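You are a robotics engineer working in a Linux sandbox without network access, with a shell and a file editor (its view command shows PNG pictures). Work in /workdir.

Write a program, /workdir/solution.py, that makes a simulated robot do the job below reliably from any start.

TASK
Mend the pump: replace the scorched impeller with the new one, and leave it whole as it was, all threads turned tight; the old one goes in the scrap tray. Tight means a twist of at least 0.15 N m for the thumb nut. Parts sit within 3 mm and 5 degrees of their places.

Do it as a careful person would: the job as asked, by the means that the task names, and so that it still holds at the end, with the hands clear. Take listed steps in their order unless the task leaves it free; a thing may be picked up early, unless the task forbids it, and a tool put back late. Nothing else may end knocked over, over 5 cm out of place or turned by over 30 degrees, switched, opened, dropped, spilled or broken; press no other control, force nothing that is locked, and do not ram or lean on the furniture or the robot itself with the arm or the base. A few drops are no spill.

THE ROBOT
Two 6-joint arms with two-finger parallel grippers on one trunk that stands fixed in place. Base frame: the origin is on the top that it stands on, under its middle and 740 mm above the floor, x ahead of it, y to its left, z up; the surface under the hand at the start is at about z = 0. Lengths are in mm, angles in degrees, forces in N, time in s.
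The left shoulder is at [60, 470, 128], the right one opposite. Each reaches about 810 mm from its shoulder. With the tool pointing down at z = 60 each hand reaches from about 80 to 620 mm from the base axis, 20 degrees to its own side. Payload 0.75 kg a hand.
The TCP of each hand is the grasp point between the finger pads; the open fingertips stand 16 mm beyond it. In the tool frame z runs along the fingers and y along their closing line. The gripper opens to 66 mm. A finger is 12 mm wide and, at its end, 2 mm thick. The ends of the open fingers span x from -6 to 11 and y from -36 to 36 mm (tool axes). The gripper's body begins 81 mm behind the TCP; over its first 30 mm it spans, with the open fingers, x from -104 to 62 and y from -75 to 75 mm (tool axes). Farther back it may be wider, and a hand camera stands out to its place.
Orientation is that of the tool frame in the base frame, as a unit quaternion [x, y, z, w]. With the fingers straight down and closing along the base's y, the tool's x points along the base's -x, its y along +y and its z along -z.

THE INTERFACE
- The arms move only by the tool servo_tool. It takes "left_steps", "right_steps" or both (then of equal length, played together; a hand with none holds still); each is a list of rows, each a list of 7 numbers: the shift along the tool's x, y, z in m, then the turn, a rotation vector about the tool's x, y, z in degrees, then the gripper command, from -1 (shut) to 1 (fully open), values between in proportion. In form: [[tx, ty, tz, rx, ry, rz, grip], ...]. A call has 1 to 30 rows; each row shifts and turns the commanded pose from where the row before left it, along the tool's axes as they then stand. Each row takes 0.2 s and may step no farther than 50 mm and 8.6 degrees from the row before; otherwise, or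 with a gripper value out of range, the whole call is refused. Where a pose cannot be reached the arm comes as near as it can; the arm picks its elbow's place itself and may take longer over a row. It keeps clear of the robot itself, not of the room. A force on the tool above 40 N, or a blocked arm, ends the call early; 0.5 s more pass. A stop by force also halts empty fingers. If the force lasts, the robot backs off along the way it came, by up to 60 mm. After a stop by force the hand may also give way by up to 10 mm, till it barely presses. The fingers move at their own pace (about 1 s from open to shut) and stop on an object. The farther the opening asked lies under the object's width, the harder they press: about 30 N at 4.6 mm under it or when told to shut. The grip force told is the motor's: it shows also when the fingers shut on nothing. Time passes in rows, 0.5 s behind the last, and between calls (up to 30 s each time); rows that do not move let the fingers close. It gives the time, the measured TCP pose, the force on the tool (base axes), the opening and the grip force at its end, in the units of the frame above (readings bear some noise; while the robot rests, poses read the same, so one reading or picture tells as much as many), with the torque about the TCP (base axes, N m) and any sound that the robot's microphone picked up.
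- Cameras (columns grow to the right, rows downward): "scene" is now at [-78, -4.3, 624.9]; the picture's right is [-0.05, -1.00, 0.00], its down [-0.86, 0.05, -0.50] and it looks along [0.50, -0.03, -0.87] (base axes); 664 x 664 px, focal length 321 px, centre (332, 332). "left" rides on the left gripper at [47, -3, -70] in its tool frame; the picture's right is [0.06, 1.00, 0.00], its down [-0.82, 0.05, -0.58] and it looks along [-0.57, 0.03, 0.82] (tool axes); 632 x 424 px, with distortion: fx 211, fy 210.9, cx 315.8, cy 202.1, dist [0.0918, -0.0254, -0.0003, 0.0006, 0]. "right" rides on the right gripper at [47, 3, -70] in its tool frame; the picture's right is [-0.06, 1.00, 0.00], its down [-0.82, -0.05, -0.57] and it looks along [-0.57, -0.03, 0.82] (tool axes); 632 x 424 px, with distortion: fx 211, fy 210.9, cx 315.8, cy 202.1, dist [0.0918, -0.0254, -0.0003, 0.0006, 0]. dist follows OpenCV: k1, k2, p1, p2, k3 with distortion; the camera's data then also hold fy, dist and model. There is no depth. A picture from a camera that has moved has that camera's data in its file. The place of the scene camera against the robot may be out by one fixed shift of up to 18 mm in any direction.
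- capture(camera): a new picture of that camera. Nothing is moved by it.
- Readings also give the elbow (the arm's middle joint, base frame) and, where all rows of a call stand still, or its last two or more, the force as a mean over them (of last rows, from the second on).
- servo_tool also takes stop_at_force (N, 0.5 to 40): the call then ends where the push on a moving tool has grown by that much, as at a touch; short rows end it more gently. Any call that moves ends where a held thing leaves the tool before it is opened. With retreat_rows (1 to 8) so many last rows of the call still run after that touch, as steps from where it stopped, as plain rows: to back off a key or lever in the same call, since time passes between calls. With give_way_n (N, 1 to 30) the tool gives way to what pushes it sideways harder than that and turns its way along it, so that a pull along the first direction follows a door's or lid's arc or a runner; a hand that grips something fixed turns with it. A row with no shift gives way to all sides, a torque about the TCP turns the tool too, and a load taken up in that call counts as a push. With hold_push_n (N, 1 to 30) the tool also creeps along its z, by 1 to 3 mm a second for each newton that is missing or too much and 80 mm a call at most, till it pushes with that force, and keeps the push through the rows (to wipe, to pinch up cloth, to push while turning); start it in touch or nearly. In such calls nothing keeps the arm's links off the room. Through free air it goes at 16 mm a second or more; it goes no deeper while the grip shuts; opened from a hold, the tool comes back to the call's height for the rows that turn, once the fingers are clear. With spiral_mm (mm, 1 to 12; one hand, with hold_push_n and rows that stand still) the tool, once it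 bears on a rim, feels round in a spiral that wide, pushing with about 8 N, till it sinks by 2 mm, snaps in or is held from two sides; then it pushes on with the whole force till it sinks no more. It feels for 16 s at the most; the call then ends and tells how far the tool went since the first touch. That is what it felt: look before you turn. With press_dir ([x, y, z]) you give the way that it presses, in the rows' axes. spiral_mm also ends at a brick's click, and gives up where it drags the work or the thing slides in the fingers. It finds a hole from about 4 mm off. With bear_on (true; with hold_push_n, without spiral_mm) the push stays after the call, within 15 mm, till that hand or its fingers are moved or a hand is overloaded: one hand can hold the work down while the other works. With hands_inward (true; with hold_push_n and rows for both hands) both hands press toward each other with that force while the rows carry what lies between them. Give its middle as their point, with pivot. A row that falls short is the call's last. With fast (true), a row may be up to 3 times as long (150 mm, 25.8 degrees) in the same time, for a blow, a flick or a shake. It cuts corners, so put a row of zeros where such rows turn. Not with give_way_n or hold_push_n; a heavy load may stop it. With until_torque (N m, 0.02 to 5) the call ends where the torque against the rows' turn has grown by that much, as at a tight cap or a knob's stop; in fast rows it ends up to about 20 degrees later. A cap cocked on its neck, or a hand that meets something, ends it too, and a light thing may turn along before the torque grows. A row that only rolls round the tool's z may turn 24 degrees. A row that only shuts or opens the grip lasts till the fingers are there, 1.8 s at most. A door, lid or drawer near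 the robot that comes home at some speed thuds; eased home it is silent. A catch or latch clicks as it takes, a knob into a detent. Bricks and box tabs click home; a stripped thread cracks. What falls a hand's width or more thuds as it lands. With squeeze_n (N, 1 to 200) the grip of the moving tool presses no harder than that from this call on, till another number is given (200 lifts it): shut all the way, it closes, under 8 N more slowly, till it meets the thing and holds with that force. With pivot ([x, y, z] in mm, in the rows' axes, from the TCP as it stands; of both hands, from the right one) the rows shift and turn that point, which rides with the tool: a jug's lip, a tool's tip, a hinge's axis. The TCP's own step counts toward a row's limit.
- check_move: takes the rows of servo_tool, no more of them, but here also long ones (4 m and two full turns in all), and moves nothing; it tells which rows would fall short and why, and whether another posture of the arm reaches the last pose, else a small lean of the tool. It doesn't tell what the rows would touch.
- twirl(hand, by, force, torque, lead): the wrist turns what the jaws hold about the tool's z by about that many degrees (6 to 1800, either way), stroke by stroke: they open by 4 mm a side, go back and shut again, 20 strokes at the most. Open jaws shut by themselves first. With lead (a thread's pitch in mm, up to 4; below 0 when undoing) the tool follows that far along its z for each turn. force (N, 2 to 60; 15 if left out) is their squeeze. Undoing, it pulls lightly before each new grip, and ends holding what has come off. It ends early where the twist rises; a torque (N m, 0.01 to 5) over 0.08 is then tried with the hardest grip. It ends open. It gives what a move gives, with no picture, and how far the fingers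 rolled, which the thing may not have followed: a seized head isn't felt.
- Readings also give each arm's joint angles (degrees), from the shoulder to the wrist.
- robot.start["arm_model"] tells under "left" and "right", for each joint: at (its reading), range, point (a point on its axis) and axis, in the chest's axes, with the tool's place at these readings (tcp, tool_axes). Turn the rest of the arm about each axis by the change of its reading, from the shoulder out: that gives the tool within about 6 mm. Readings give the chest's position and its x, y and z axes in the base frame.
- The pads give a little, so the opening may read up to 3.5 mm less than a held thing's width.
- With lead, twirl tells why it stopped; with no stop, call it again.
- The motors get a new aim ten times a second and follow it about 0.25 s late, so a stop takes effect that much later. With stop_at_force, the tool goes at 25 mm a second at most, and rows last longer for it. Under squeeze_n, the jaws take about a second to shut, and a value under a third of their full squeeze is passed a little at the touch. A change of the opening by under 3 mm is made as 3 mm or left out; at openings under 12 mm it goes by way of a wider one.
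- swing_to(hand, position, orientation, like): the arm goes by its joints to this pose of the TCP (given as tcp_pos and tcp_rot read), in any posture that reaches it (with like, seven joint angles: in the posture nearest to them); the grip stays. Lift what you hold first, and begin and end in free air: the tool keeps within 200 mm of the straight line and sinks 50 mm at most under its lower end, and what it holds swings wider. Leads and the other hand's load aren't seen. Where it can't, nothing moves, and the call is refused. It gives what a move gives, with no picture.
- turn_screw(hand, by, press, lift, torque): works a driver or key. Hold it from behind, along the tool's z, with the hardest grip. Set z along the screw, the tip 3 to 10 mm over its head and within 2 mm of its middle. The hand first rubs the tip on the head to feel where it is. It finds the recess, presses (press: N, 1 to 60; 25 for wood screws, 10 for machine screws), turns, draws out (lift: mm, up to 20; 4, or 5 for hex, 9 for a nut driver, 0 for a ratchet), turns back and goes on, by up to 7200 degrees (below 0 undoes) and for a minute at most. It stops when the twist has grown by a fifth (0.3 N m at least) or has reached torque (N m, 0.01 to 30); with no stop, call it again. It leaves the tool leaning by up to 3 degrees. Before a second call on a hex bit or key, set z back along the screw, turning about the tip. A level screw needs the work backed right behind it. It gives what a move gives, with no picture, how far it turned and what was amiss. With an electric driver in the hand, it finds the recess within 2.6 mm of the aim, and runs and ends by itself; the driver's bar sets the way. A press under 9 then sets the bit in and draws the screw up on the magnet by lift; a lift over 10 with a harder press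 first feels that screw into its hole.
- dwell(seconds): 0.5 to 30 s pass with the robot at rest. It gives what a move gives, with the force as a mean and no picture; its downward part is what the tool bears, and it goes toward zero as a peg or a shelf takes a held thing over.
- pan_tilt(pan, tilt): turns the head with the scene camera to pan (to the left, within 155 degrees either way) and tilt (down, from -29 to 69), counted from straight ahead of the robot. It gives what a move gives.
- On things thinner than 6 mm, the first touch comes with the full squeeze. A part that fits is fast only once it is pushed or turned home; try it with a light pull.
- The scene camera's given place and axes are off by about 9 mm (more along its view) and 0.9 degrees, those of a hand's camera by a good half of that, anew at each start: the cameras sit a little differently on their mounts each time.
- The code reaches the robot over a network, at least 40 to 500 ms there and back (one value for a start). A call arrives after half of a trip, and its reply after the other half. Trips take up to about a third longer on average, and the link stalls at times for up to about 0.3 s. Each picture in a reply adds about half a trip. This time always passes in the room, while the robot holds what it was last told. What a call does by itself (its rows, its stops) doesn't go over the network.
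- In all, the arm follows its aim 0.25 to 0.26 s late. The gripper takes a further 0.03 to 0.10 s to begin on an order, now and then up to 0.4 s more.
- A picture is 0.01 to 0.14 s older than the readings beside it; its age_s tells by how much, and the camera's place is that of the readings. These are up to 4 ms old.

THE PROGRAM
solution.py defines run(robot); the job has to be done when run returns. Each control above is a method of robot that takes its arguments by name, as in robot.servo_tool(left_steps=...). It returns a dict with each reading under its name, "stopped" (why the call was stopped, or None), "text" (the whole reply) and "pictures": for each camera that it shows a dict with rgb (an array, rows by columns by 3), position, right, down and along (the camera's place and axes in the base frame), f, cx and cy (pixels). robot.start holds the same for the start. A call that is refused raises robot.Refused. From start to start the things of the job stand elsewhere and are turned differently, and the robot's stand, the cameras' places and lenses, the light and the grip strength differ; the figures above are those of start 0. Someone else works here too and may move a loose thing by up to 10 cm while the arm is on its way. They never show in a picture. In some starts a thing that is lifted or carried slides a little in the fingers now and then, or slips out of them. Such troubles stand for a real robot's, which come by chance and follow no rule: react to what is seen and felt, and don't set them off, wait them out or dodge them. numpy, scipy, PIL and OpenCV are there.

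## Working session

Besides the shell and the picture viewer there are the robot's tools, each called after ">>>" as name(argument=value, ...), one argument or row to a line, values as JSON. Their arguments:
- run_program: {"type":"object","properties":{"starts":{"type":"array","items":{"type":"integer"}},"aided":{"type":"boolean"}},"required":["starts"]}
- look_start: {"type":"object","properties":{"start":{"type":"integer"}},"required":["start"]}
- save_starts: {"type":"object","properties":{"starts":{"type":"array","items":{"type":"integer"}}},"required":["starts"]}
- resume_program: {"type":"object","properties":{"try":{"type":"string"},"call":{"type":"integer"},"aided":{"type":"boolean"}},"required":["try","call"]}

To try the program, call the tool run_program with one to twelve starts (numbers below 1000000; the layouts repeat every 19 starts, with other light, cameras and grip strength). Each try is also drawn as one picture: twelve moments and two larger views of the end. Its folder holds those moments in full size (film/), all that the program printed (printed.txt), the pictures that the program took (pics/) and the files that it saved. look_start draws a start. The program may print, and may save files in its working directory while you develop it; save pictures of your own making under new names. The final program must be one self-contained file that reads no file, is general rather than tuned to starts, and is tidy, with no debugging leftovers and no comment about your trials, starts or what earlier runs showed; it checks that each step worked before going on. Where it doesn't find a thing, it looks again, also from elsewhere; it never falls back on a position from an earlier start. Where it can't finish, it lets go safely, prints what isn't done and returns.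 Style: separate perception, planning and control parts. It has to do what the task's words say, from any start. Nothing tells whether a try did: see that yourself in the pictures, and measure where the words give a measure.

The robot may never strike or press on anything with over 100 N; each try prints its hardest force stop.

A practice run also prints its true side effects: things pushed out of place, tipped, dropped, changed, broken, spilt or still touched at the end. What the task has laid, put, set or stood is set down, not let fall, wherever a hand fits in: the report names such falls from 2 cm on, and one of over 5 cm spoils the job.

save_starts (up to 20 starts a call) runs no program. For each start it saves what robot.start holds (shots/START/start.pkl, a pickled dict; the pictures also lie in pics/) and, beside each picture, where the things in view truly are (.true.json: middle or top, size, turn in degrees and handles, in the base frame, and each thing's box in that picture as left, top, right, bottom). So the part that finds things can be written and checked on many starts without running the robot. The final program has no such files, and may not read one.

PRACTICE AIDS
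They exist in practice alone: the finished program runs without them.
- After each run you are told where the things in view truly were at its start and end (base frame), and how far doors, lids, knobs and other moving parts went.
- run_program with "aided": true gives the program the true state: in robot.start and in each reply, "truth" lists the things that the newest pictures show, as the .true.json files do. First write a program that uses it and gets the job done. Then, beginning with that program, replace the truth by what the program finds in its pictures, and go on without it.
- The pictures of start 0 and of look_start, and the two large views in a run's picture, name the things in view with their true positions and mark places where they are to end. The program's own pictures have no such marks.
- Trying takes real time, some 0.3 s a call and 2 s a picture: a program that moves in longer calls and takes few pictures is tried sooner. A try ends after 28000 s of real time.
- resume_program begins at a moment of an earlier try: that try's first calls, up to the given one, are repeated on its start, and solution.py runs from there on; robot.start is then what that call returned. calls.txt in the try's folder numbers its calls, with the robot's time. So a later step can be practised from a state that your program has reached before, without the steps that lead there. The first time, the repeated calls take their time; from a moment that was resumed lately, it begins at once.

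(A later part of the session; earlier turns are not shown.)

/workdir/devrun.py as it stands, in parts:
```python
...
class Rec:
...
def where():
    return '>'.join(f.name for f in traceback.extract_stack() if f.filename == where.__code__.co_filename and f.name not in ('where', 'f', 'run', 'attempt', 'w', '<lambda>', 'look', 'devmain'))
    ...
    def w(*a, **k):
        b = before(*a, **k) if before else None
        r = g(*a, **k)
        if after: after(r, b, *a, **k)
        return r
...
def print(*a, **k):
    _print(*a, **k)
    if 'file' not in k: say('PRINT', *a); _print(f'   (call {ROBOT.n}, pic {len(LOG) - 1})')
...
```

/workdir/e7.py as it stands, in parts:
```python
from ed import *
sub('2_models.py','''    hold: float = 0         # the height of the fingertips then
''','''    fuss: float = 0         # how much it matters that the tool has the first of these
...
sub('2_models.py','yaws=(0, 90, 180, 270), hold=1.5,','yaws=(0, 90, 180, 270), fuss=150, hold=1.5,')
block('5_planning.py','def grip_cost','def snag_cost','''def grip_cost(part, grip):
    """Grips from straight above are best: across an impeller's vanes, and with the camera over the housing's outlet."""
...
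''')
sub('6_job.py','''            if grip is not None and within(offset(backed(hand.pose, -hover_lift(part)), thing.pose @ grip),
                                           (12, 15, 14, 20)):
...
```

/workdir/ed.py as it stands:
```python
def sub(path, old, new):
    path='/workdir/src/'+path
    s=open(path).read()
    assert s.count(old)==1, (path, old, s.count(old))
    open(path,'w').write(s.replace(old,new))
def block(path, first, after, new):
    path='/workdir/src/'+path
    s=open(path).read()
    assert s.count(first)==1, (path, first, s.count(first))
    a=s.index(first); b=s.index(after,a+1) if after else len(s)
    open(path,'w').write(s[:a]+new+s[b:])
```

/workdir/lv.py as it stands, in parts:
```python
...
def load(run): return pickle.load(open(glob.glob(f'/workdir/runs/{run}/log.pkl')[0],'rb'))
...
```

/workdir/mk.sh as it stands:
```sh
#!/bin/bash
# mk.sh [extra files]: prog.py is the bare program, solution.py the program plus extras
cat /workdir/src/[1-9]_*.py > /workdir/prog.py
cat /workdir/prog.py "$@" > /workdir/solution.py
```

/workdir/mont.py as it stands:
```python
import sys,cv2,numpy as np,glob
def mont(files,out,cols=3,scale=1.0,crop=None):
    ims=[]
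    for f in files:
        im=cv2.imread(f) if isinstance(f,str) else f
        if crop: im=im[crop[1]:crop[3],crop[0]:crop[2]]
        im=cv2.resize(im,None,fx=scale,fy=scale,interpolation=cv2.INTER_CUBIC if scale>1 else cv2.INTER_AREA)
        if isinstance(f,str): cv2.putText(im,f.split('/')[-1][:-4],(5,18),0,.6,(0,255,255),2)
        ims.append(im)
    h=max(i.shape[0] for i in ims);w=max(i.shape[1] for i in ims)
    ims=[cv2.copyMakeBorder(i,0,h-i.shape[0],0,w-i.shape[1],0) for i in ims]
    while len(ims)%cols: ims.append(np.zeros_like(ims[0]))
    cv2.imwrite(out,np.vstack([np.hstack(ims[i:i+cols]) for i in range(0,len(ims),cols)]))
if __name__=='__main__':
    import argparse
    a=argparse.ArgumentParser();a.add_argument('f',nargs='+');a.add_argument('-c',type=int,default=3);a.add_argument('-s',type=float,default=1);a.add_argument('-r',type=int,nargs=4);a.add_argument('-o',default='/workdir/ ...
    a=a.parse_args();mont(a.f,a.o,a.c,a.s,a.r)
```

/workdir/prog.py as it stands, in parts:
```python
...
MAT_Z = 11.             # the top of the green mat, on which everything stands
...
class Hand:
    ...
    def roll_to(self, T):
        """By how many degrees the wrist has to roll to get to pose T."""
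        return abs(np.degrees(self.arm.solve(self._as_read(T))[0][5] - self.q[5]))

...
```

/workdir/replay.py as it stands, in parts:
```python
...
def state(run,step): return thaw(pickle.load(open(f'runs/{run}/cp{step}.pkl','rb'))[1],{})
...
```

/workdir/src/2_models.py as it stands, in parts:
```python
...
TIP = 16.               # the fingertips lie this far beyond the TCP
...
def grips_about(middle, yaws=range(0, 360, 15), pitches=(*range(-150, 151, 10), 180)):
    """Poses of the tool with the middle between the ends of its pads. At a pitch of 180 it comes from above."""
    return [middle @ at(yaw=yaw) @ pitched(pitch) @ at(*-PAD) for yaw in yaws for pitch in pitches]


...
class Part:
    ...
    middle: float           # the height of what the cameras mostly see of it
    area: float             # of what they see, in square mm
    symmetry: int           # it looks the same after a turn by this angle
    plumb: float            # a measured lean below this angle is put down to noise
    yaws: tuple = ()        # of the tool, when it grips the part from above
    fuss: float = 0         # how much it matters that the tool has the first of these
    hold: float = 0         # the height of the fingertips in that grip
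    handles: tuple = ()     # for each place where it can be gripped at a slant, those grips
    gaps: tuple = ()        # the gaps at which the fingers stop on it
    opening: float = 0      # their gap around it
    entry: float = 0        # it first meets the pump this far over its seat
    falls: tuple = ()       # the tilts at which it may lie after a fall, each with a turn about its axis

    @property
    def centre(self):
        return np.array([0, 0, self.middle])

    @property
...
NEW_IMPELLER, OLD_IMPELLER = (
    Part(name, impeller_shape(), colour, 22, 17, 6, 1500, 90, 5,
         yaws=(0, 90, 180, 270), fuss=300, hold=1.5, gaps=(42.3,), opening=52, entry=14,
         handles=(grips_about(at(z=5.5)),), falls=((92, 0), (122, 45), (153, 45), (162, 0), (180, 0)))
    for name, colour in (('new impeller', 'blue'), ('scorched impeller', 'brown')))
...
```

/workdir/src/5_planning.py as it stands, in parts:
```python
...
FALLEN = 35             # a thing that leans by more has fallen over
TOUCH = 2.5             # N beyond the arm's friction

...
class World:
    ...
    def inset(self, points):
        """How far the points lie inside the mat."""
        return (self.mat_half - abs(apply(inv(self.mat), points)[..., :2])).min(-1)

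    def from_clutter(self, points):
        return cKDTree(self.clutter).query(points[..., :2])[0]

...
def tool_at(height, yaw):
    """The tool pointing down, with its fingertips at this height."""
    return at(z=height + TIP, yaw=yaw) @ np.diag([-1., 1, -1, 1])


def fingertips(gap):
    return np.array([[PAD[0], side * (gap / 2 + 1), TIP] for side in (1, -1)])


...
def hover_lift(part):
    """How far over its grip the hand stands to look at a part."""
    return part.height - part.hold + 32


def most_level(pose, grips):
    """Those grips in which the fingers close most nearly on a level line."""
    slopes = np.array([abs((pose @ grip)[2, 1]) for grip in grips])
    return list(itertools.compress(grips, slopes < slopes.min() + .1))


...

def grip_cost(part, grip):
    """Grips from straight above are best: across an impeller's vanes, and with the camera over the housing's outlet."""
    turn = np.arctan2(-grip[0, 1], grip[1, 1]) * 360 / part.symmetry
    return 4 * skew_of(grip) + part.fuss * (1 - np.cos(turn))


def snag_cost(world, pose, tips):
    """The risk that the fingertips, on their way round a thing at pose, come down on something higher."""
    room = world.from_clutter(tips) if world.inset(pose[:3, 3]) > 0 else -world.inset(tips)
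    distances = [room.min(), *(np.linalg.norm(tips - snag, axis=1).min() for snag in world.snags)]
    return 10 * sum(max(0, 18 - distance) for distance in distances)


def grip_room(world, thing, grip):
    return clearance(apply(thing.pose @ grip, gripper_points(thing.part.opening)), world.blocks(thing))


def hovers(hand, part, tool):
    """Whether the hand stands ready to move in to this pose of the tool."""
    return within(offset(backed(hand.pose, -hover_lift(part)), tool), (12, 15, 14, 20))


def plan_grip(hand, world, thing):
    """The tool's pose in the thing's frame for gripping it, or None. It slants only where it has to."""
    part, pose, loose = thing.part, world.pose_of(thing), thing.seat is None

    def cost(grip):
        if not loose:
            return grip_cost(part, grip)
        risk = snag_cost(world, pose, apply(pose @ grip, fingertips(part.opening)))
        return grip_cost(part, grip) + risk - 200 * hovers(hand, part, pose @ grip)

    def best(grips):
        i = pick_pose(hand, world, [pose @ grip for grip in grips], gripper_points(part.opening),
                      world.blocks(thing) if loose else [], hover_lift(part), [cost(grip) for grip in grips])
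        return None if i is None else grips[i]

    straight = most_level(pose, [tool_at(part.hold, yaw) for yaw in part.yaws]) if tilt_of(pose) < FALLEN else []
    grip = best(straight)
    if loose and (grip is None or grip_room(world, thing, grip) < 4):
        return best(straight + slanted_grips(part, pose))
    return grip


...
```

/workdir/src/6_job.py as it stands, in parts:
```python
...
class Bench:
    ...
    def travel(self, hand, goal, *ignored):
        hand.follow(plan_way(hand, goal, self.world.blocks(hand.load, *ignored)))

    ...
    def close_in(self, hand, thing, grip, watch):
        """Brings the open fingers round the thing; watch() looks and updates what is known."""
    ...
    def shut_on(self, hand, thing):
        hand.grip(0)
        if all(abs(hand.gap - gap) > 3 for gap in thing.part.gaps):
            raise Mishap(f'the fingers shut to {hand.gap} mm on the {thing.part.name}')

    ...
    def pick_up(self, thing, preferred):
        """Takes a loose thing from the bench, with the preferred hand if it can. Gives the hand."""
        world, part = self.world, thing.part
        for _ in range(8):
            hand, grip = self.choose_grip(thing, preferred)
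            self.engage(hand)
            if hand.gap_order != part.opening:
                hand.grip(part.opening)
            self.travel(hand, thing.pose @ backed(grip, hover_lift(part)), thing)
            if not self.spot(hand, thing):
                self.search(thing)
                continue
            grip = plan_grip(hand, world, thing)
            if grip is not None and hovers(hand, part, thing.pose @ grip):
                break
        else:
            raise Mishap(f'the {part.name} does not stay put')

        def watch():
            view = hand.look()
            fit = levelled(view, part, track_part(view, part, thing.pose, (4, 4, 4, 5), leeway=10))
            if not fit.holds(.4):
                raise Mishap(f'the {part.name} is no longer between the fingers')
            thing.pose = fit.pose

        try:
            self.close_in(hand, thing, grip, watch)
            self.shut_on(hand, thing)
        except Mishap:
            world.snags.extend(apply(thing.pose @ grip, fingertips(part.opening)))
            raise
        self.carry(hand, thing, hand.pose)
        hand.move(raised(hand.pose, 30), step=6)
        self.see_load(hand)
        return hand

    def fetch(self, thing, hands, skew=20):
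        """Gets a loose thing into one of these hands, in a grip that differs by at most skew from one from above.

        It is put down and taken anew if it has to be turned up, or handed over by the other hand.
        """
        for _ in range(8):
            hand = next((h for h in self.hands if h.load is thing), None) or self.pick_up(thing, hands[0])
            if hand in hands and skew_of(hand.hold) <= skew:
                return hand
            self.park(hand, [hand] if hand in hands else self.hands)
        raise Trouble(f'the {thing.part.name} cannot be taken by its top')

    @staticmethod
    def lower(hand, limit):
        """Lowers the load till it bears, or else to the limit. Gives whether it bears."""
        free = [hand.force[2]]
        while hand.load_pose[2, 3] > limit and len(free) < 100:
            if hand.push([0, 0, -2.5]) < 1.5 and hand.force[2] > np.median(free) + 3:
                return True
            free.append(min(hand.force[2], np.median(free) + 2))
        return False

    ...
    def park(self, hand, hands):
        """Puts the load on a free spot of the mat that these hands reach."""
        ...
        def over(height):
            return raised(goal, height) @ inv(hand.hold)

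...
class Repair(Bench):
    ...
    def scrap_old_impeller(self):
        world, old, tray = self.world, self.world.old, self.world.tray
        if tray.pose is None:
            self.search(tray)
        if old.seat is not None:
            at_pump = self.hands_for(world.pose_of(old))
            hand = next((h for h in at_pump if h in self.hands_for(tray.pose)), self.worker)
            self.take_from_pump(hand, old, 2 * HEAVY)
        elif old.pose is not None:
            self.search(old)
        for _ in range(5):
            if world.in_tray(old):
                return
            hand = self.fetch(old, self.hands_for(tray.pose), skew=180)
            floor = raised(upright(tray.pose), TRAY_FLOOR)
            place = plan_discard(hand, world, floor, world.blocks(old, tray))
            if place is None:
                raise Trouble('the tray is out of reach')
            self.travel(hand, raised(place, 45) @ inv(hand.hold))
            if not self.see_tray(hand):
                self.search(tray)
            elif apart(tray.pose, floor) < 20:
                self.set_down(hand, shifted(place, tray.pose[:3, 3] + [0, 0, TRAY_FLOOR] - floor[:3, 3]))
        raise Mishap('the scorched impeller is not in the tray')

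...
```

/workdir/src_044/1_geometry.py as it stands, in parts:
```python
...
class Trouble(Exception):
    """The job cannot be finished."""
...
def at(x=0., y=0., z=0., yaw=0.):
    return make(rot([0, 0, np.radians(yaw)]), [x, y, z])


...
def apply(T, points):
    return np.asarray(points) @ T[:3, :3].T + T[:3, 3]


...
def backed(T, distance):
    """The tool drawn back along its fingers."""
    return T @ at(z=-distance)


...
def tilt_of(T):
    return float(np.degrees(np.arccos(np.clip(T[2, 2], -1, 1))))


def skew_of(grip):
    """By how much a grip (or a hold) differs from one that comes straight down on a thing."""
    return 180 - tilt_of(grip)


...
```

```bash
cd /workdir; cp -r src src_045; python - <<'E'
from ed import *
sub('2_models.py','''    gaps: tuple = ()        # the gaps at which the fingers stop on it
''','''    hub: tuple = ()         # grips on its hub, for which the fingers need no room around it
    gaps: tuple = ()        # the gaps at which the fingers stop on it, the usual one first
''')
sub('2_models.py','''hold=1.5, gaps=(42.3,), opening=52, entry=14,
         handles=(grips_about(at(z=5.5)),), falls=((92, 0), (122, 45), (153, 45), (162, 0), (180, 0)))''',
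'''hold=1.5, gaps=(42.3, 14.5), opening=52, entry=14,
         handles=(grips_about(at(z=5.5)),), hub=grips_about(at(z=11), range(45, 360, 90), [180]),
         falls=((92, 0), (122, 45), (153, 45), (162, 0), (180, 0)))''')
sub('5_planning.py','''TOUCH = 2.5 ''','''HUB_OPENING = 30        # the fingers' gap around an impeller's hub
TOUCH = 2.5 ''')
block('5_planning.py','def grip_cost(part, grip):','def snag_cost','''def by_hub(part, grip):
    return any(grip is other for other in part.hub)


def opening_for(part, grip):
    return HUB_OPENING if by_hub(part, grip) else part.opening


def grip_cost(part, grip):
    """Grips from straight above are best: across an impeller's vanes, and with the camera over the housing's outlet."""
    turn = np.arctan2(-grip[0, 1], grip[1, 1]) * 360 / part.symmetry
    return 80 if by_hub(part, grip) else 4 * skew_of(grip) + part.fuss * (1 - np.cos(turn))


''')
sub('5_planning.py','''    room = world.from_clutter(tips) if world.inset(pose[:3, 3]) > 0 else -world.inset(tips)
    distances = [room.min(), *(np.linalg.norm(tips - snag, axis=1).min() for snag in world.snags)]
    return 10 * sum(max(0, 18 - distance) for distance in distances)
''','''    room = world.from_clutter(tips) if world.inset(pose[:3, 3]) > 0 else -world.inset(tips)
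    return 10 * max(0, 18 - room.min())
''')
sub('5_planning.py','''        risk = snag_cost(world, pose, apply(pose @ grip, fingertips(part.opening)))
        return grip_cost(part, grip) + risk - 200 * hovers(hand, part, pose @ grip)
''','''        tips = apply(pose @ grip, fingertips(opening_for(part, grip)))
        risk = 0 if by_hub(part, grip) else snag_cost(world, pose, tips)
        risk += 20 * sum(max(0, 10 - np.linalg.norm(tips - snag, axis=1).min()) for snag in world.snags)
        return grip_cost(part, grip) + risk - 100 * hovers(hand, part, pose @ grip)
''')
sub('5_planning.py','''    straight = most_level(pose, [tool_at(part.hold, yaw) for yaw in part.yaws]) if tilt_of(pose) < FALLEN else []
    grip = best(straight)
''','''    straight = []
    if tilt_of(pose) < FALLEN:
        straight = most_level(pose, [tool_at(part.hold, yaw) for yaw in part.yaws]) + list(part.hub if loose else [])
    grip = best(straight)
''')
sub('6_job.py','''            if hand.gap_order != part.opening:
                hand.grip(part.opening)
            self.travel(hand, thing.pose @ backed(grip, hover_lift(part)), thing)
''','''            self.travel(hand, thing.pose @ backed(grip, hover_lift(part)), thing)
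''') if 0 else None
sub('6_job.py','''        try:
            self.close_in(hand, thing, grip, watch)
            self.shut_on(hand, thing)
        except Mishap:
            world.snags.extend(apply(thing.pose @ grip, fingertips(part.opening)))
            raise
''','''        opening = opening_for(part, grip)
        if hand.gap_order != opening:
            hand.grip(opening)
        try:
            self.close_in(hand, thing, grip, watch)
            self.shut_on(hand, thing)
        except Mishap:
            world.snags.extend(apply(thing.pose @ grip, fingertips(opening)))
            raise
''')
block('6_job.py','    def fetch(self, thing, hands, skew=20):','    @staticmethod\n    def lower','''    def fetch(self, thing, hands, any_grip=False):
        """Gets a loose thing into one of these hands, in its usual grip from above unless any grip will do.

        It is put down and taken anew if it has to be turned up, gripped otherwise or handed over.
        """
        for _ in range(8):
            hand = next((h for h in self.hands if h.load is thing), None) or self.pick_up(thing, hands[0])
            usual = skew_of(hand.hold) <= 20 and abs(hand.gap - thing.part.gaps[0]) < 5
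            if hand in hands and (usual or any_grip):
                return hand
            self.park(hand, [hand] if hand in hands else self.hands)
        raise Trouble(f'the {thing.part.name} cannot be taken by its top')

''')
sub('6_job.py','skew=180)','any_grip=True)')
E
./mk.sh devrun.py cfg.py; cat > t45.py <<'E'
from replay import *
print([ (apply(g,[3.5,0,TIP]).round(1),round(skew_of(g))) for g in NEW_IMPELLER.hub], apply(tool_at(1.5,0),[3.5,0,TIP]), apply(tool_at(1.5,0),[0,0,TIP]))
for run,pose in (('045_start92',at(161.98,-28.07,-.7,76.96)),('045_start98',at(158.3,-53.39,0,129.3))):
    b=state(run,6);w=b.world;th=w.new;h=b.worker
    for P in (th.pose,pose):
        th.pose=P;g=plan_grip(h,w,th);print(run,by_hub(th.part,g),skew_of(g),grip_room(w,th,g),h.roll_to(P@g))
E
python t45.py; grep -n "def tool_at" -A3 src/5_planning.py; grep -n "def at(" -A6 src/1_geometry.py
```

```text
[(array([0. , 0. , 6.5]), 0), (array([-0. ,  0. ,  6.5]), 0), (array([-0. , -0. ,  6.5]), 0), (array([ 0. , -0. ,  6.5]), 0)] [-3.5  0.   1.5] [0.  0.  1.5]
045_start92 True 0.0 13.466975099789877 67.59758446062577
045_start92 True 0.0 18.938543064596317 5.071946864417436
045_start98 True 0.0 16.205723749862255 6.426615337978914
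045_start98 False 0.0 23.446798975602178 9.421320178527017
111:def tool_at(height, yaw):
112-    """The tool pointing down, with its fingertips at this height."""
113-    return at(z=height + TIP, yaw=yaw) @ np.diag([-1., 1, -1, 1])
114-
65:def at(x=0., y=0., z=0., yaw=0.):
66-    return make(rot([0, 0, np.radians(yaw)]), [x, y, z])
67-
68-
69-def inv(T):
70-    return make(T[:3, :3].T, -T[:3, :3].T @ T[:3, 3])
71-
```

```bash
cd /workdir; cat > t46.py <<'E'
from replay import *
import sys
for d in sorted(glob.glob('runs/045_*')+glob.glob('runs/036_*')+glob.glob('runs/03[0-2]_*')):
    run=d[5:]
    if not glob.glob(d+'/cp6.pkl'): continue
    try: b=state(run,6)
    except Exception as e: print(run,e);continue
    w=b.world;th=w.new;h=b.worker;w.snags=[]
    for x in b.hands: x.arm.limits[4,0]=np.radians(15)
    L=lv.load(run);fs=[(l,f) for l in L if 'fit_new_impeller>fetch>pick_up>spot' in l['where'] for f in l['fits'] if f['kind']=='find']
    if not fs: continue
    l,f=fs[0];th.pose=P=f['pose']
    if w.inset(P[:3,3])>45 and w.from_clutter(P[:3,3])>45: continue
    fails=open(d+'/trace.txt').read().count('get round the new')
    g=plan_grip(h,w,th)
    print(run,'lay',int(run.split('start')[1])%19,'fails',fails,'pos',P[:3,3],'tilt %.0f'%tilt_of(P),'inset %.0f'%w.inset(P[:3,3]),'->',None if g is None else ('hub' if by_hub(th.part,g) else 'skew %.0f'%skew_of(g)))
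    for yaw in (0,90):
        tips=apply(P@tool_at(1.5,yaw),fingertips(52))
        print('      z',tips[:,2],'inset',w.inset(tips),'clut',w.from_clutter(tips),'snag %.0f'%snag_cost(w,P,tips))
E
python t46.py
```

```text
030_start64 lay 7 fails 0 pos [235.9 132.2  10.6] tilt 0 inset 55 -> skew 0
      z [12.  12.2] inset [38.6 76. ] clut [39.1 15.5] snag 25
      z [12.1 12.1] inset [76.6 37.7] clut [47.6 38.3] snag 0
036_start67 lay 10 fails 0 pos [204.5 135.8  12.1] tilt 0 inset 17 -> skew 30
      z [13.7 13.5] inset [-2.  39.6] clut [ 0.8 40.6] snag 172
      z [13.6 13.6] inset [36.5  2. ] clut [37.3  2.5] snag 155
036_start68 lay 11 fails 0 pos [192.9 159.5  10.4] tilt 0 inset 8 -> hub
      z [11.9 11.8] inset [-14.7  34.5] clut [ 1.5 39.4] snag 165
      z [11.9 11.8] inset [22.7  0.6] clut [24.   0.9] snag 171
036_start69 lay 12 fails 0 pos [226.9 184.   10.5] tilt 0 inset 37 -> skew 0
      z [12. 12.] inset [51.3 30. ] clut [31.5 31. ] snag 0
      z [12.  11.9] inset [60.9 11.2] clut [27.4 11.8] snag 62
036_start71 lay 14 fails 0 pos [170.8 -38.    5.4] tilt 17 inset -16 -> hub
      z [ 0.7 14. ] inset [-37.9   7.5] clut [ 3.2 13.8] snag 255
      z [11.6  3.8] inset [ -1.4 -26.4] clut [0.3 0.5] snag 166
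036_start72 lay 15 fails 0 pos [192.9 149.4  10.9] tilt 0 inset 9 -> skew 30
      z [12.5 12.3] inset [17.3  8. ] clut [19.   9.5] snag 85
      z [12.4 12.3] inset [ 35.2 -18. ] clut [40.7  0.6] snag 174
036_start73 lay 16 fails 7 pos [162.3 -28.2  -0.8] tilt 0 inset -26 -> hub
      z [0.7 0.8] inset [-53.   -0.3] clut [0.7 4.5] snag 177
      z [0.7 0.8] inset [-28.5 -16.4] clut [0.6 1. ] snag 16
036_start75 lay 18 fails 0 pos [181.9 130.4   8.3] tilt 26 inset -4 -> hub
      z [-2.3 21.5] inset [-28.6  19.7] clut [ 0.2 31.6] snag 377
      z [10.4 12.1] inset [-3.1  0.9] clut [1.5 2.8] snag 189
036_start78 lay 2 fails 0 pos [191.4  83.   12.3] tilt 0 inset 0 -> hub
      z [13.8 13.8] inset [-6.  12.9] clut [0.9 4.2] snag 171
      z [13.8 13.8] inset [ 26.7 -23.9] clut [35.3  1.5] snag 165
045_start100 lay 5 fails 0 pos [248.  160.9   9.7] tilt 0 inset 58 -> hub
      z [11.1 11.2] inset [73.4 48.8] clut [45.4 34. ] snag 0
      z [11.1 11.2] inset [80.4 32.4] clut [ 7.7 34.1] snag 103
045_start83 lay 7 fails 0 pos [235.9 130.8  10.8] tilt 0 inset 57 -> hub
      z [12.4 12.3] inset [40.1 78. ] clut [41.9 16.9] snag 11
      z [12.4 12.2] inset [78.3 39.8] clut [49.8 40.4] snag 0
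045_start92 lay 16 fails 2 pos [162.  -28.1  -0.7] tilt 0 inset -26 -> hub
      z [0.8 0.8] inset [-53.5  -0.8] clut [1.  4.6] snag 172
      z [0.7 0.9] inset [-28.9 -17.1] clut [0.7 1. ] snag 9
045_start93 lay 17 fails 0 pos [281.4 206.7  11.4] tilt 0 inset 95 -> hub
      z [13.  12.9] inset [ 69.3 117. ] clut [38.7 31.7] snag 0
      z [13.1 12.8] inset [ 85.2 110.5] clut [ 0.2 54.1] snag 178
045_start94 lay 18 fails 0 pos [180.5 129.6   9.9] tilt 26 inset -10 -> hub
      z [-0.8 23.2] inset [-35.4  12.6] clut [ 1.1 24.8] snag 306
      z [12.2 13.4] inset [-10.8  -5. ] clut [1.4 1. ] snag 130
045_start95 lay 0 fails 0 pos [232.  234.5  11.4] tilt 0 inset 46 -> skew 0
      z [12.9 12.8] inset [59.6 38.3] clut [47.2 26.7] snag 0
      z [12.9 12.8] inset [69.2 19.5] clut [59.3 20.9] snag 0
045_start96 lay 1 fails 0 pos [199.3 129.6  14.7] tilt 0 inset 20 -> skew 30
      z [16.2 16.2] inset [10.6 35.6] clut [10.9 26.1] snag 71
      z [16.1 16.2] inset [45.5 -2.3] clut [47.6  0.3] snag 177
045_start97 lay 2 fails 0 pos [191.5  81.4  12.4] tilt 0 inset 0 -> hub
      z [13.9 14. ] inset [-6.2 13.2] clut [ 1.4 11.1] snag 166
      z [13.9 14. ] inset [ 26.7 -23.7] clut [35.   0.1] snag 179
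045_start98 lay 3 fails 7 pos [158.3 -53.4  -0. ] tilt 0 inset -26 -> skew 0
      z [1.4 1.5] inset [-45.   -3.1] clut [0.4 1.4] snag 149
      z [1.4 1.6] inset [ -6.5 -40.6] clut [1.  0.1] snag 115
045_start99 lay 4 fails 0 pos [163.8  74.    5.1] tilt 18 inset -18 -> hub
      z [-0.7 14.6] inset [-40.2   6.9] clut [ 0.9 18.1] snag 249
      z [10.6  4.5] inset [ -4.6 -25.3] clut [0.5 1. ] snag 134
```

```bash
cd /workdir; python - <<'E'
from ed import *
block('5_planning.py','def snag_cost(world, pose, tips):','def grip_room','''def snag_cost(world, tips):
    """The risk that the fingertips come down on a peg or a rail or, where they go beside the mat, on its edge."""
    beside = tips[:, 2] < MAT_Z - 3
    return np.where(beside, 60 * (18 + world.inset(tips)), 10 * (18 - world.from_clutter(tips))).clip(0).max()


''')
sub('5_planning.py','snag_cost(world, pose, tips)\n        risk +=','snag_cost(world, tips)\n        risk +=')
sub('5_planning.py','return 80 if by_hub','return 250 if by_hub')
E
./mk.sh devrun.py cfg.py; sed -i 's/snag_cost(w,P,tips)/snag_cost(w,tips)/; s/else .skew %.0f.%skew_of(g)))/else "skew %.0f"%skew_of(g)),"room %.0f"%grip_room(w,th,g))/' t46.py; python t46.py
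```

```text
030_start64 lay 7 fails 0 pos [235.9 132.2  10.6] tilt 0 inset 55 -> skew 0 room 11
      z [12.  12.2] inset [38.6 76. ] clut [39.1 15.5] snag 25
      z [12.1 12.1] inset [76.6 37.7] clut [47.6 38.3] snag 0
036_start67 lay 10 fails 0 pos [204.5 135.8  12.1] tilt 0 inset 17 -> skew 30 room 40
      z [13.7 13.5] inset [-2.  39.6] clut [ 0.8 40.6] snag 172
      z [13.6 13.6] inset [36.5  2. ] clut [37.3  2.5] snag 155
036_start68 lay 11 fails 0 pos [192.9 159.5  10.4] tilt 0 inset 8 -> skew 0 room 28
      z [11.9 11.8] inset [-14.7  34.5] clut [ 1.5 39.4] snag 165
      z [11.9 11.8] inset [22.7  0.6] clut [24.   0.9] snag 171
036_start69 lay 12 fails 0 pos [226.9 184.   10.5] tilt 0 inset 37 -> skew 0 room 35
      z [12. 12.] inset [51.3 30. ] clut [31.5 31. ] snag 0
      z [12.  11.9] inset [60.9 11.2] clut [27.4 11.8] snag 62
036_start71 lay 14 fails 0 pos [170.8 -38.    5.4] tilt 17 inset -16 -> hub room 28
      z [ 0.7 14. ] inset [-37.9   7.5] clut [ 3.2 13.8] snag 42
      z [11.6  3.8] inset [ -1.4 -26.4] clut [0.3 0.5] snag 177
036_start72 lay 15 fails 0 pos [192.9 149.4  10.9] tilt 0 inset 9 -> skew 30 room 38
      z [12.5 12.3] inset [17.3  8. ] clut [19.   9.5] snag 85
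      z [12.4 12.3] inset [ 35.2 -18. ] clut [40.7  0.6] snag 174
036_start73 lay 16 fails 7 pos [162.3 -28.2  -0.8] tilt 0 inset -26 -> hub room 19
      z [0.7 0.8] inset [-53.   -0.3] clut [0.7 4.5] snag 1060
      z [0.7 0.8] inset [-28.5 -16.4] clut [0.6 1. ] snag 95
036_start75 lay 18 fails 0 pos [181.9 130.4   8.3] tilt 26 inset -4 -> skew 0 room 39
      z [-2.3 21.5] inset [-28.6  19.7] clut [ 0.2 31.6] snag 0
      z [10.4 12.1] inset [-3.1  0.9] clut [1.5 2.8] snag 165
036_start78 lay 2 fails 0 pos [191.4  83.   12.3] tilt 0 inset 0 -> skew 0 room 91
      z [13.8 13.8] inset [-6.  12.9] clut [0.9 4.2] snag 171
      z [13.8 13.8] inset [ 26.7 -23.9] clut [35.3  1.5] snag 165
045_start100 lay 5 fails 0 pos [248.  160.9   9.7] tilt 0 inset 58 -> hub room 22
      z [11.1 11.2] inset [73.4 48.8] clut [45.4 34. ] snag 0
      z [11.1 11.2] inset [80.4 32.4] clut [ 7.7 34.1] snag 103
045_start83 lay 7 fails 0 pos [235.9 130.8  10.8] tilt 0 inset 57 -> skew 0 room 11
      z [12.4 12.3] inset [40.1 78. ] clut [41.9 16.9] snag 11
      z [12.4 12.2] inset [78.3 39.8] clut [49.8 40.4] snag 0
045_start92 lay 16 fails 2 pos [162.  -28.1  -0.7] tilt 0 inset -26 -> hub room 19
      z [0.8 0.8] inset [-53.5  -0.8] clut [1.  4.6] snag 1030
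      z [0.7 0.9] inset [-28.9 -17.1] clut [0.7 1. ] snag 54
045_start93 lay 17 fails 0 pos [281.4 206.7  11.4] tilt 0 inset 95 -> skew 0 room 18
      z [13.  12.9] inset [ 69.3 117. ] clut [38.7 31.7] snag 0
      z [13.1 12.8] inset [ 85.2 110.5] clut [ 0.2 54.1] snag 178
045_start94 lay 18 fails 0 pos [180.5 129.6   9.9] tilt 26 inset -10 -> skew 0 room 40
      z [-0.8 23.2] inset [-35.4  12.6] clut [ 1.1 24.8] snag 0
      z [12.2 13.4] inset [-10.8  -5. ] clut [1.4 1. ] snag 170
045_start95 lay 0 fails 0 pos [232.  234.5  11.4] tilt 0 inset 46 -> skew 0 room 22
      z [12.9 12.8] inset [59.6 38.3] clut [47.2 26.7] snag 0
      z [12.9 12.8] inset [69.2 19.5] clut [59.3 20.9] snag 0
045_start96 lay 1 fails 0 pos [199.3 129.6  14.7] tilt 0 inset 20 -> skew 30 room 36
      z [16.2 16.2] inset [10.6 35.6] clut [10.9 26.1] snag 71
      z [16.1 16.2] inset [45.5 -2.3] clut [47.6  0.3] snag 177
045_start97 lay 2 fails 0 pos [191.5  81.4  12.4] tilt 0 inset 0 -> skew 0 room 90
      z [13.9 14. ] inset [-6.2 13.2] clut [ 1.4 11.1] snag 166
      z [13.9 14. ] inset [ 26.7 -23.7] clut [35.   0.1] snag 179
045_start98 lay 3 fails 7 pos [158.3 -53.4  -0. ] tilt 0 inset -26 -> hub room 17
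      z [1.4 1.5] inset [-45.   -3.1] clut [0.4 1.4] snag 894
      z [1.4 1.6] inset [ -6.5 -40.6] clut [1.  0.1] snag 687
045_start99 lay 4 fails 0 pos [163.8  74.    5.1] tilt 18 inset -18 -> skew 0 room 26
      z [-0.7 14.6] inset [-40.2   6.9] clut [ 0.9 18.1] snag 0
      z [10.6  4.5] inset [ -4.6 -25.3] clut [0.5 1. ] snag 175
```

```bash
cd /workdir; cat cfg_r.py; for r in 045_start98 045_start92 036_start71 045_start100 045_start91; do echo $r $(grep -o "[0-9]* [a-z ]*[0-9]* call [0-9]*" runs/$r/printed.txt | grep -E "^(6|2) "); done
cat > cfg_r.py <<'E'
LAST, TRIES, LEAVE = 99, 6, False
RESUME = [('045_start98', 6, 7), ('045_start92', 6, 7), ('036_start71', 6, 7), ('045_start100', 6, 7), ('045_start91', 2, 12)]
E
./mk.sh devrun.py cfg_r.py
```

```text
LAST, TRIES, LEAVE = 99, 6, False
RESUME = [('036_start73', 6, 7), ('036_start69', 8, 9, ('drop', 8, .6)), ('036_start74', 5, 6, ('drop', 5, .7)), ('036_start70', 7, 8, ('drop', 7, .8)), ('036_start76', 4, 5, ('drop', 4, .4))]
045_start98 2 take off nut 2 call 83 6 fit the new impeller call 294
045_start92 2 take off nut 2 call 106 6 fit the new impeller call 350
036_start71 2 take off nut 2 call 91 6 fit the new impeller call 322
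045_start100 2 take off nut 2 call 110 6 fit the new impeller call 363
045_start91 2 take off nut 2 call 77
```

>>> resume_program(
  try="045_start98",
  call=294,
  aided=true,
)

```text
start 98: the program ran to its end; ended at 615 s after 87 calls; force stops 0; side effects: none; picture: runs/049_start98/film.png
truly, at the start (base frame, mm): pump housing middle [273.0, -130.0, 113.0], turned -90.0 degrees; new impeller middle [158.0, -56.0, 13.0], turned -51.0 degrees; thumb nut middle [327.0, -130.0, 118.0], turned -90.0 degrees; thumb nut middle [259.0, -87.0, 118.0], turned -90.0 degrees; thumb nut middle [259.0, -174.0, 118.0], turned -90.0 degrees; pump scrap top [281.0, -345.0, 15.0], turned -90.0 degrees; scrap tray middle [281.0, -345.0, 25.0], turned -90.0 degrees; pump leaflet middle [611.0, -400.0, 133.0], turned -90.0 degrees; pump motor middle [280.0, -130.0, 67.0], turned -90.0 degrees; pump job board middle [341.0, -130.0, 17.0], turned -90.0 degrees
truly, at the end (base frame, mm): pump housing middle [400.0, -229.0, 39.0], turned -121.0 degrees; new impeller middle [279.0, -131.0, 98.0], turned -90.0 degrees; thumb nut middle [384.0, -23.0, 18.0], turned 151.0 degrees; thumb nut middle [426.0, -91.0, 18.0], turned -13.0 degrees; thumb nut middle [317.0, 16.0, 18.0], turned 43.0 degrees; scorched impeller middle [285.0, -348.0, 24.0], turned -90.0 degrees; pump scrap top [281.0, -345.0, 15.0], turned -90.0 degrees; pump motor middle [280.0, -131.0, 67.0], turned -90.0 degrees; pump job board middle [341.0, -130.0, 17.0], turned -90.0 degrees; scrap tray middle [281.0, -345.0, 25.0], turned -90.0 degrees; pump leaflet middle [611.0, -400.0, 133.0], turned -90.0 degrees
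RESUMING 045_start98 6
6 fit the new impeller call 294 | DONE 615.1 95
   (call 381, pic 21)
```

```bash
cd /workdir; ls runs | tail -5; grep -v push runs/049_start98/trace.txt | cut -c1-190 | head -70; python lv.py 049_start98 0 1 2 3 4 5 -c 3 -s 2 -r 160 60 470 300
```

```text
045_start96
045_start97
045_start98
045_start99
049_start98
[294 t0 p-1] ===== 6 fit the new impeller 
[294 t0 p-1] PICK_UP
[294 t0 p-1] ENGAGE
[294 t0 p-1] REST
[295 t524 p-1]   follow 16 r tip [155.6  -56.15  53.35] F[-0.2 -3.7 -0.3] gap 51.6 err [-0.66 -1.12 -6.65] j [ 78.  19.  95.  -2.  67. -19.]
[296 t524 p0]     track new impeller 0.91 125 [ 0.    0.01 -0.    0.16 -0.02 -0.03]
[296 t524 p0]     find new impeller 0.91 125 [158.4  -53.66  -0.29   0.15  -0.08  39.2 ]
[297 t526 p0]   roll 1 (0, 30) True twist -0.01 r tip [155.39 -54.91  53.37] F[ 0.3 -0.6  0.4] gap 29.6
[297 t526 p0] CLOSE_IN
[298 t529 p0]   follow 7 r tip [160.03 -51.84  22.76] F[0.  1.7 0.7] gap 29.6 err [ 1.29 -1.39 -4.96] j [77. 22. 96. -2. 62. -4.]
[302 t532 p0]   settle 4 [-0.3   0.03  0.12  0.01  0.1   0.37] [ 0.3  3.6 -0.8]
[303 t532 p1]     track new impeller 0.93 123 [-0.24  0.4   0.08  0.45  0.02  0.28]
[303 t532 p1]     track new impeller 0.92 122 [ 0.01  0.03 -0.05  0.2  -0.02 -0.  ]
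[304 t534 p1]   follow 6 r tip [157.9  -48.79   7.54] F[0.  1.4 1.7] gap 29.6 err [-0.66  1.02  1.29] j [78. 24. 97. -2. 59. -4.]
[307 t537 p1]   settle 3 [ 0.05  0.52  0.62 -0.01 -0.29  0.  ] [-0.6 -0.9  0.8]
[309 t538 p2]     track new impeller 0.89 110 [-0.28  0.1  -0.01  0.57  0.06 -0.09]
[309 t538 p2]     track new impeller 0.89 109 [ 0.01  0.02  0.02  0.29 -0.02  0.  ]
[310 t539 p2]   roll 1 (0, 0) True twist 0.02 r tip [158.46 -49.34   6.77] F[-0.6  0.8  0.4] gap 14.8
[311 t541 p2]   follow 5 r tip [158.58 -49.59  35.26] F[-0.5  0.2 -2.5] gap 14.8 err [ 0.1  -0.17 -1.51] j [78. 21. 95. -2. 63. -4.]
[312 t541 p3]     track new impeller 0.88 74 [ 0.25  1.02 -0.18  0.08  0.01  0.61]
[312 t541 p3] PARK
[312 t541 p3] parking [ 406.08 -361.37   11.  ]
[313 t546 p3]   follow 21 r tip [ 406.35 -360.01   52.25] F[-2.8 -0.3  0.8] gap 14.6 err [-2.7   0.48  2.07] j [ 18.   8. 112.  -1.  59.   6.]
[314 t546 p4]     track new impeller 0.89 71 [-0.27 -0.09  0.51 -0.03  0.27 -0.08]
[314 t546 p4] SET_DOWN
[315 t549 p4]   follow 5 r tip [ 410.11 -359.38   33.76] F[ 0.1 -0.2  0.5] gap 14.6 err [0.83 1.06 4.08] j [ 18.  10. 113.  -1.  55.   7.]
[324 t557 p4]   roll 1 (0, 52) True twist 0.0 r tip [ 411.63 -358.89   18.24] F[-0.3  0.6 -1.3] gap 51.6
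[325 t559 p4]   follow 8 r tip [ 412.4  -358.84   69.46] F[-0.1 -0.1 -1.3] gap 51.6 err [ 0.67 -0.01  3.71] j [ 18.   7. 110.  -0.  61.   6.]
[326 t559 p5]     track new impeller 0.94 130 [ 0.01  0.   -0.03 -0.18 -0.    0.06]
[326 t559 p5]     find new impeller 0.94 130 [ 408.19 -360.96    9.32   -0.07    0.24  149.17]
[326 t559 p5] PICK_UP
[326 t559 p5] ENGAGE
[326 t559 p5] REST
[327 t562 p5]   follow 7 r tip [ 407.94 -360.15   61.24] F[ 3.9  0.7 -0.6] gap 51.6 err [-0.35  0.6   2.92] j [ 18.   7. 111.  -1.  60. -38.]
[328 t562 p6]     track new impeller 0.92 125 [ 0.01  0.02 -0.06 -0.07 -0.01  0.01]
[328 t562 p6]     find new impeller 0.92 125 [ 408.47 -360.29    9.56   -0.07    0.03   59.09]
[328 t562 p6] CLOSE_IN
[329 t566 p6]   follow 8 r tip [ 408.99 -360.24   34.07] F[0.8 0.8 0.8] gap 51.6 err [ 0.49 -0.04  1.51] j [ 18.  10. 113.  -1.  56. -39.]
[330 t567 p6]   settle 1 [-0.48 -0.24  0.2   0.08  0.21  0.17] [-2.  -1.2 -0.5]
[331 t567 p7]     track new impeller 0.94 126 [-0.29  0.59 -0.34 -0.13  0.04  0.24]
[331 t567 p7]     track new impeller 0.93 125 [-0.01 -0.01  0.02 -0.07  0.02 -0.01]
[332 t569 p7]   follow 6 r tip [ 408.18 -359.25   10.76] F[1.1 0.3 1.7] gap 51.6 err [0.06 0.4  0.03] j [ 18.  13. 115.  -1.  52. -39.]
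[332 t569 p7]   settle 0 [ 0.06  0.4   0.03  0.1   0.18 -0.12] [1.1 0.3 1.7]
[334 t570 p8]     track new impeller 0.81 108 [ 0.27  0.07  0.83 -0.37  0.05  0.04]
[334 t570 p8]     track new impeller 0.81 109 [ 0.04  0.05 -0.12 -0.16  0.02  0.01]
[335 t572 p8]   roll 1 (0, 0) True twist 0.02 r tip [ 408.82 -358.96   10.76] F[ 1.6  1.7 -0.8] gap 42.8
[336 t574 p8]   follow 5 r tip [ 410.64 -357.95   41.47] F[-1.   0.1 -2.8] gap 42.8 err [1.7  0.92 0.72] j [ 18.   9. 112.  -0.  57. -38.]
[337 t574 p9]     track new impeller 0.89 112 [-0.15 -0.16  0.43 -0.38  0.1  -0.08]
[337 t574 p9] INSERT
[338 t578 p9]   follow 16 r tip [ 281.4  -127.13  123.36] F[0.8 0.5 1.2] gap 42.8 err [ 1.97  0.93 -2.32] j [ 58.  11.  92.  -1.  76. -30.]
[339 t578 p10]     track new impeller 0.9 113 [-0.03 -0.13  0.2  -0.33  0.02 -0.22]
[339 t578 p10]     pump 40 0.88 189 [ 0.05 -0.55  0.11  0.12 -0.11 -0.14]
[339 t578 p10]   load [  2.14   1.37 123.08] tilt 1.2 err [ 0.5 -0.5  0.6]
[341 t580 p10]   settle 2 [ 0.08 -0.09 -0.35  0.02 -0.46 -0.17] [2.6 2.7 0.4]
[342 t580 p11]     track new impeller 0.85 107 [ 0.01  0.02 -0.04  0.01 -0.06  0.01]
[342 t580 p11]     pump 0 0.89 191 [-0.39 -0.19 -0.67 -0.01  0.12 -0.07]
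[342 t580 p11]   load [  0.35   0.12 123.58] tilt 0.6 err [0.6 0.1 0.1]
[343 t582 p11]   follow 6 r tip [ 279.7  -127.81  111.3 ] F[0.4 0.8 2.5] gap 42.8 err [ 0.24  0.01 -1.23] j [ 58.  11.  95.  -1.  73. -30.]
[344 t582 p12]     track new impeller 0.9 113 [-0.01  0.    0.02  0.05  0.07 -0.  ]
[344 t582 p12]     pump 0 0.89 183 [ 0.02  0.34  0.33  0.04 -0.01  0.04]
[344 t582 p12]   load [  0.25  -0.34 110.76] tilt 0.3 err [ 0.5 -0.3  0.3]
[346 t583 p13]     track new impeller 0.89 112 [-0.    0.   -0.01 -0.04  0.    0.  ]
[346 t583 p13]     pump 0 0.9 185 [-0.05 -0.09  0.24  0.03 -0.02  0.03]
[346 t583 p13]   load [  0.13  -0.59 108.71] tilt 0.4 err [ 0.4 -0.5  0.2]
[348 t584 p14]     track new impeller 0.91 115 [-0.01 -0.    0.01  0.01  0.04 -0.  ]
[348 t584 p14]     pump 0 0.86 172 [-0.07 -0.18 -0.1  -0.07  0.03 -0.  ]
[348 t584 p14]   load [  0.44  -0.14 105.71] tilt 0.3 err [ 0.7 -0.1  0.2]
[350 t585 p15]     track new impeller 0.89 112 [-0.    0.01  0.    0.04 -0.04  0.09]
[350 t585 p15]     pump 0 0.9 176 [-0.02 -0.1   0.04 -0.    0.   -0.01]
[350 t585 p15]   load [  0.15  -0.59 101.47] tilt 0.3 err [ 0.4 -0.5 -0. ]
```

View /workdir/v/a.png

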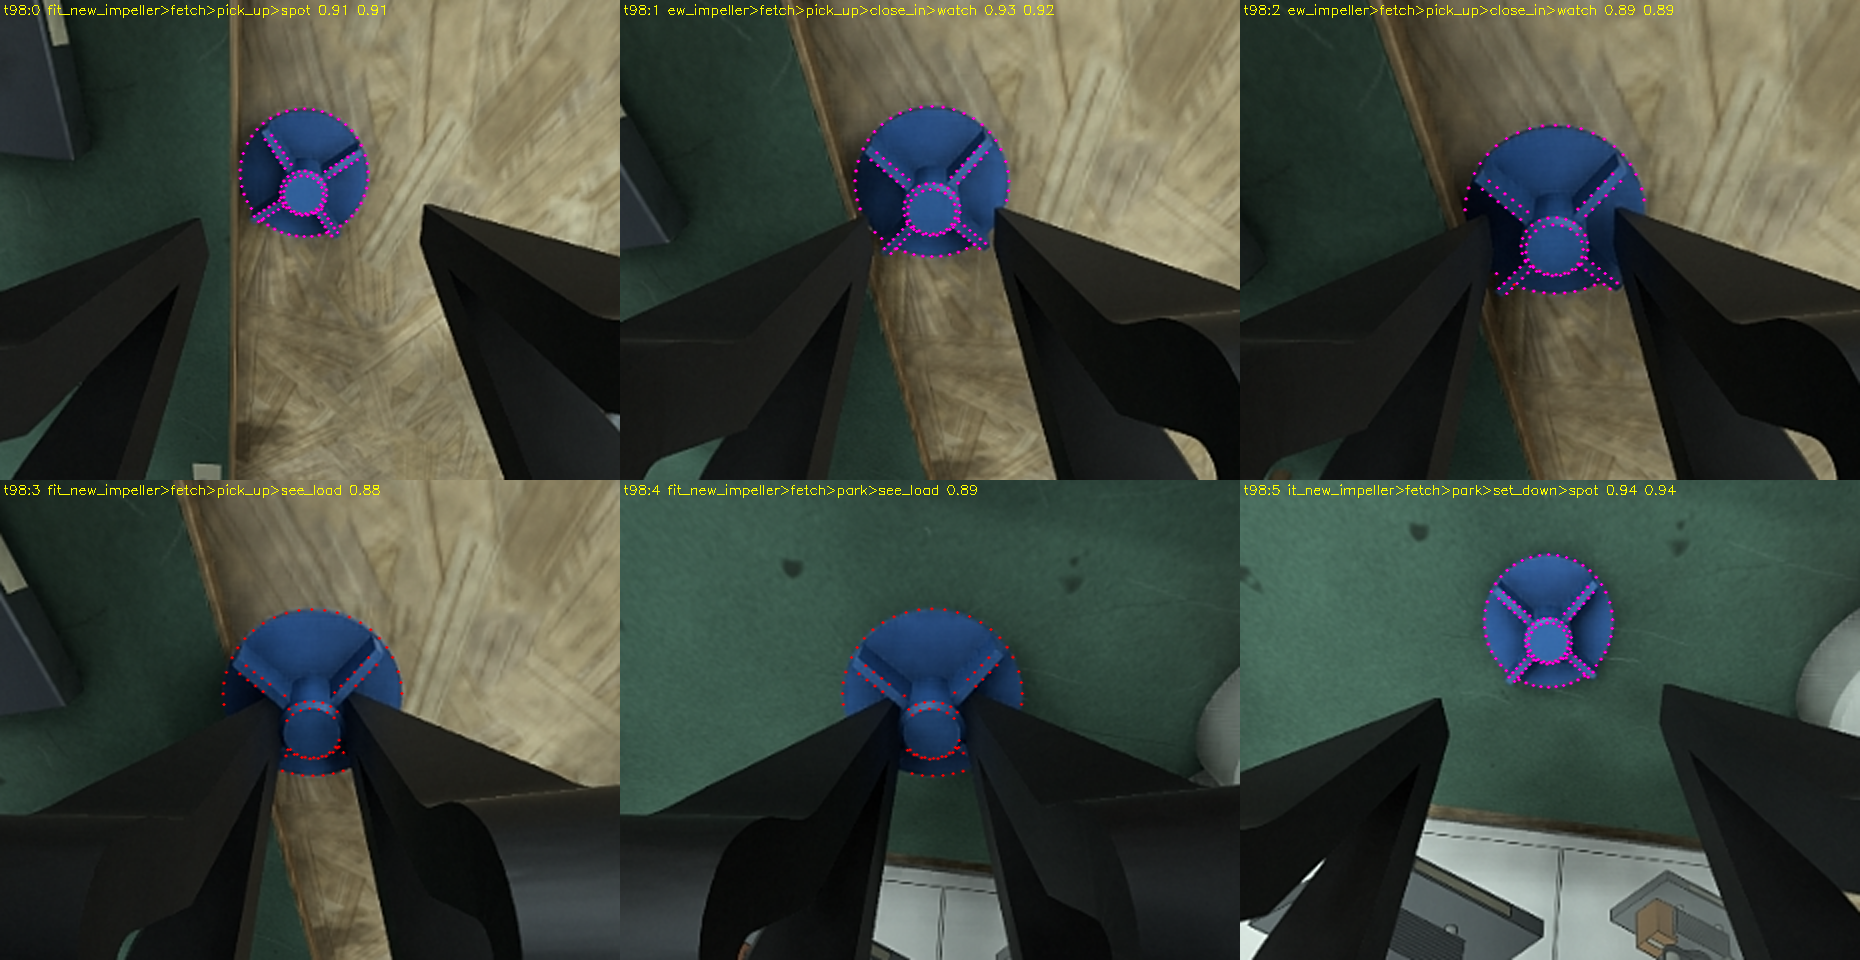

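>>> resume_program(
  try="036_start71",
  call=322,
  aided=true,
)

```text
start 71: the program ran to its end; ended at 707 s after 129 calls; force stops 0; side effects: none; picture: runs/050_start71/film.png
truly, at the start (base frame, mm): pump housing middle [273.0, 20.0, 113.0], turned -90.0 degrees; new impeller middle [163.0, -43.0, 14.0], turned -61.0 degrees; thumb nut middle [327.0, 20.0, 118.0], turned -90.0 degrees; thumb nut middle [259.0, 63.0, 118.0], turned -90.0 degrees; thumb nut middle [259.0, -24.0, 118.0], turned -90.0 degrees; scorched impeller middle [279.0, 20.0, 98.0], turned -90.0 degrees; pump scrap top [281.0, -195.0, 15.0], turned -90.0 degrees; pump motor middle [280.0, 20.0, 67.0], turned -90.0 degrees; scrap tray middle [281.0, -195.0, 25.0], turned -90.0 degrees; pump job board middle [341.0, 20.0, 17.0], turned -90.0 degrees; pump leaflet middle [611.0, -250.0, 133.0], turned -90.0 degrees
truly, at the end (base frame, mm): pump housing middle [358.0, 192.0, 39.0], turned -59.0 degrees; new impeller middle [277.0, 18.0, 98.0], turned -89.0 degrees; thumb nut middle [415.0, 85.0, 18.0], turned -157.0 degrees; thumb nut middle [243.0, 204.0, 18.0], turned -169.0 degrees; thumb nut middle [273.0, 274.0, 18.0], turned -173.0 degrees; scorched impeller middle [280.0, -192.0, 24.0], turned -88.0 degrees; pump scrap top [281.0, -195.0, 15.0], turned -90.0 degrees; pump motor middle [278.0, 18.0, 67.0], turned -89.0 degrees; pump job board middle [341.0, 20.0, 17.0], turned -90.0 degrees; scrap tray middle [281.0, -195.0, 25.0], turned -90.0 degrees; pump leaflet middle [611.0, -250.0, 133.0], turned -90.0 degrees
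RESUMING 036_start71 6
6 fit the new impeller call 322 | DONE 706.8 125
   (call 451, pic 34)
```

>>> resume_program(
  try="045_start100",
  call=363,
  aided=true,
)

```text
start 100: the program ran to its end; ended at 880 s after 104 calls; force stops 0; side effects: none; picture: runs/051_start100/film.png
truly, at the start (base frame, mm): pump housing middle [273.0, 20.0, 113.0], turned -90.0 degrees; new impeller middle [246.0, 152.0, 20.0], turned -61.0 degrees; thumb nut middle [327.0, 20.0, 118.0], turned -90.0 degrees; thumb nut middle [259.0, 63.0, 118.0], turned -90.0 degrees; thumb nut middle [259.0, -24.0, 118.0], turned -90.0 degrees; scorched impeller middle [279.0, 20.0, 98.0], turned -90.0 degrees; pump scrap top [281.0, -195.0, 15.0], turned -90.0 degrees; pump motor middle [280.0, 20.0, 67.0], turned -90.0 degrees; pump job board middle [341.0, 20.0, 17.0], turned -90.0 degrees; scrap tray middle [281.0, -195.0, 25.0], turned -90.0 degrees; pump leaflet middle [617.0, -272.0, 133.0], turned -89.0 degrees
truly, at the end (base frame, mm): pump housing middle [374.0, 188.0, 39.0], turned -58.0 degrees; new impeller middle [278.0, 20.0, 98.0], turned -87.0 degrees; thumb nut middle [428.0, 61.0, 18.0], turned -24.0 degrees; thumb nut middle [269.0, 230.0, 18.0], turned 11.0 degrees; thumb nut middle [301.0, 290.0, 18.0], turned 33.0 degrees; scorched impeller middle [282.0, -195.0, 24.0], turned -89.0 degrees; pump scrap top [281.0, -195.0, 15.0], turned -90.0 degrees; pump motor middle [279.0, 20.0, 67.0], turned -87.0 degrees; pump job board middle [341.0, 20.0, 17.0], turned -90.0 degrees; scrap tray middle [281.0, -195.0, 25.0], turned -90.0 degrees; pump leaflet middle [617.0, -272.0, 133.0], turned -89.0 degrees
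RESUMING 045_start100 6
6 fit the new impeller call 363 | DONE 879.3 125
   (call 467, pic 24)
```

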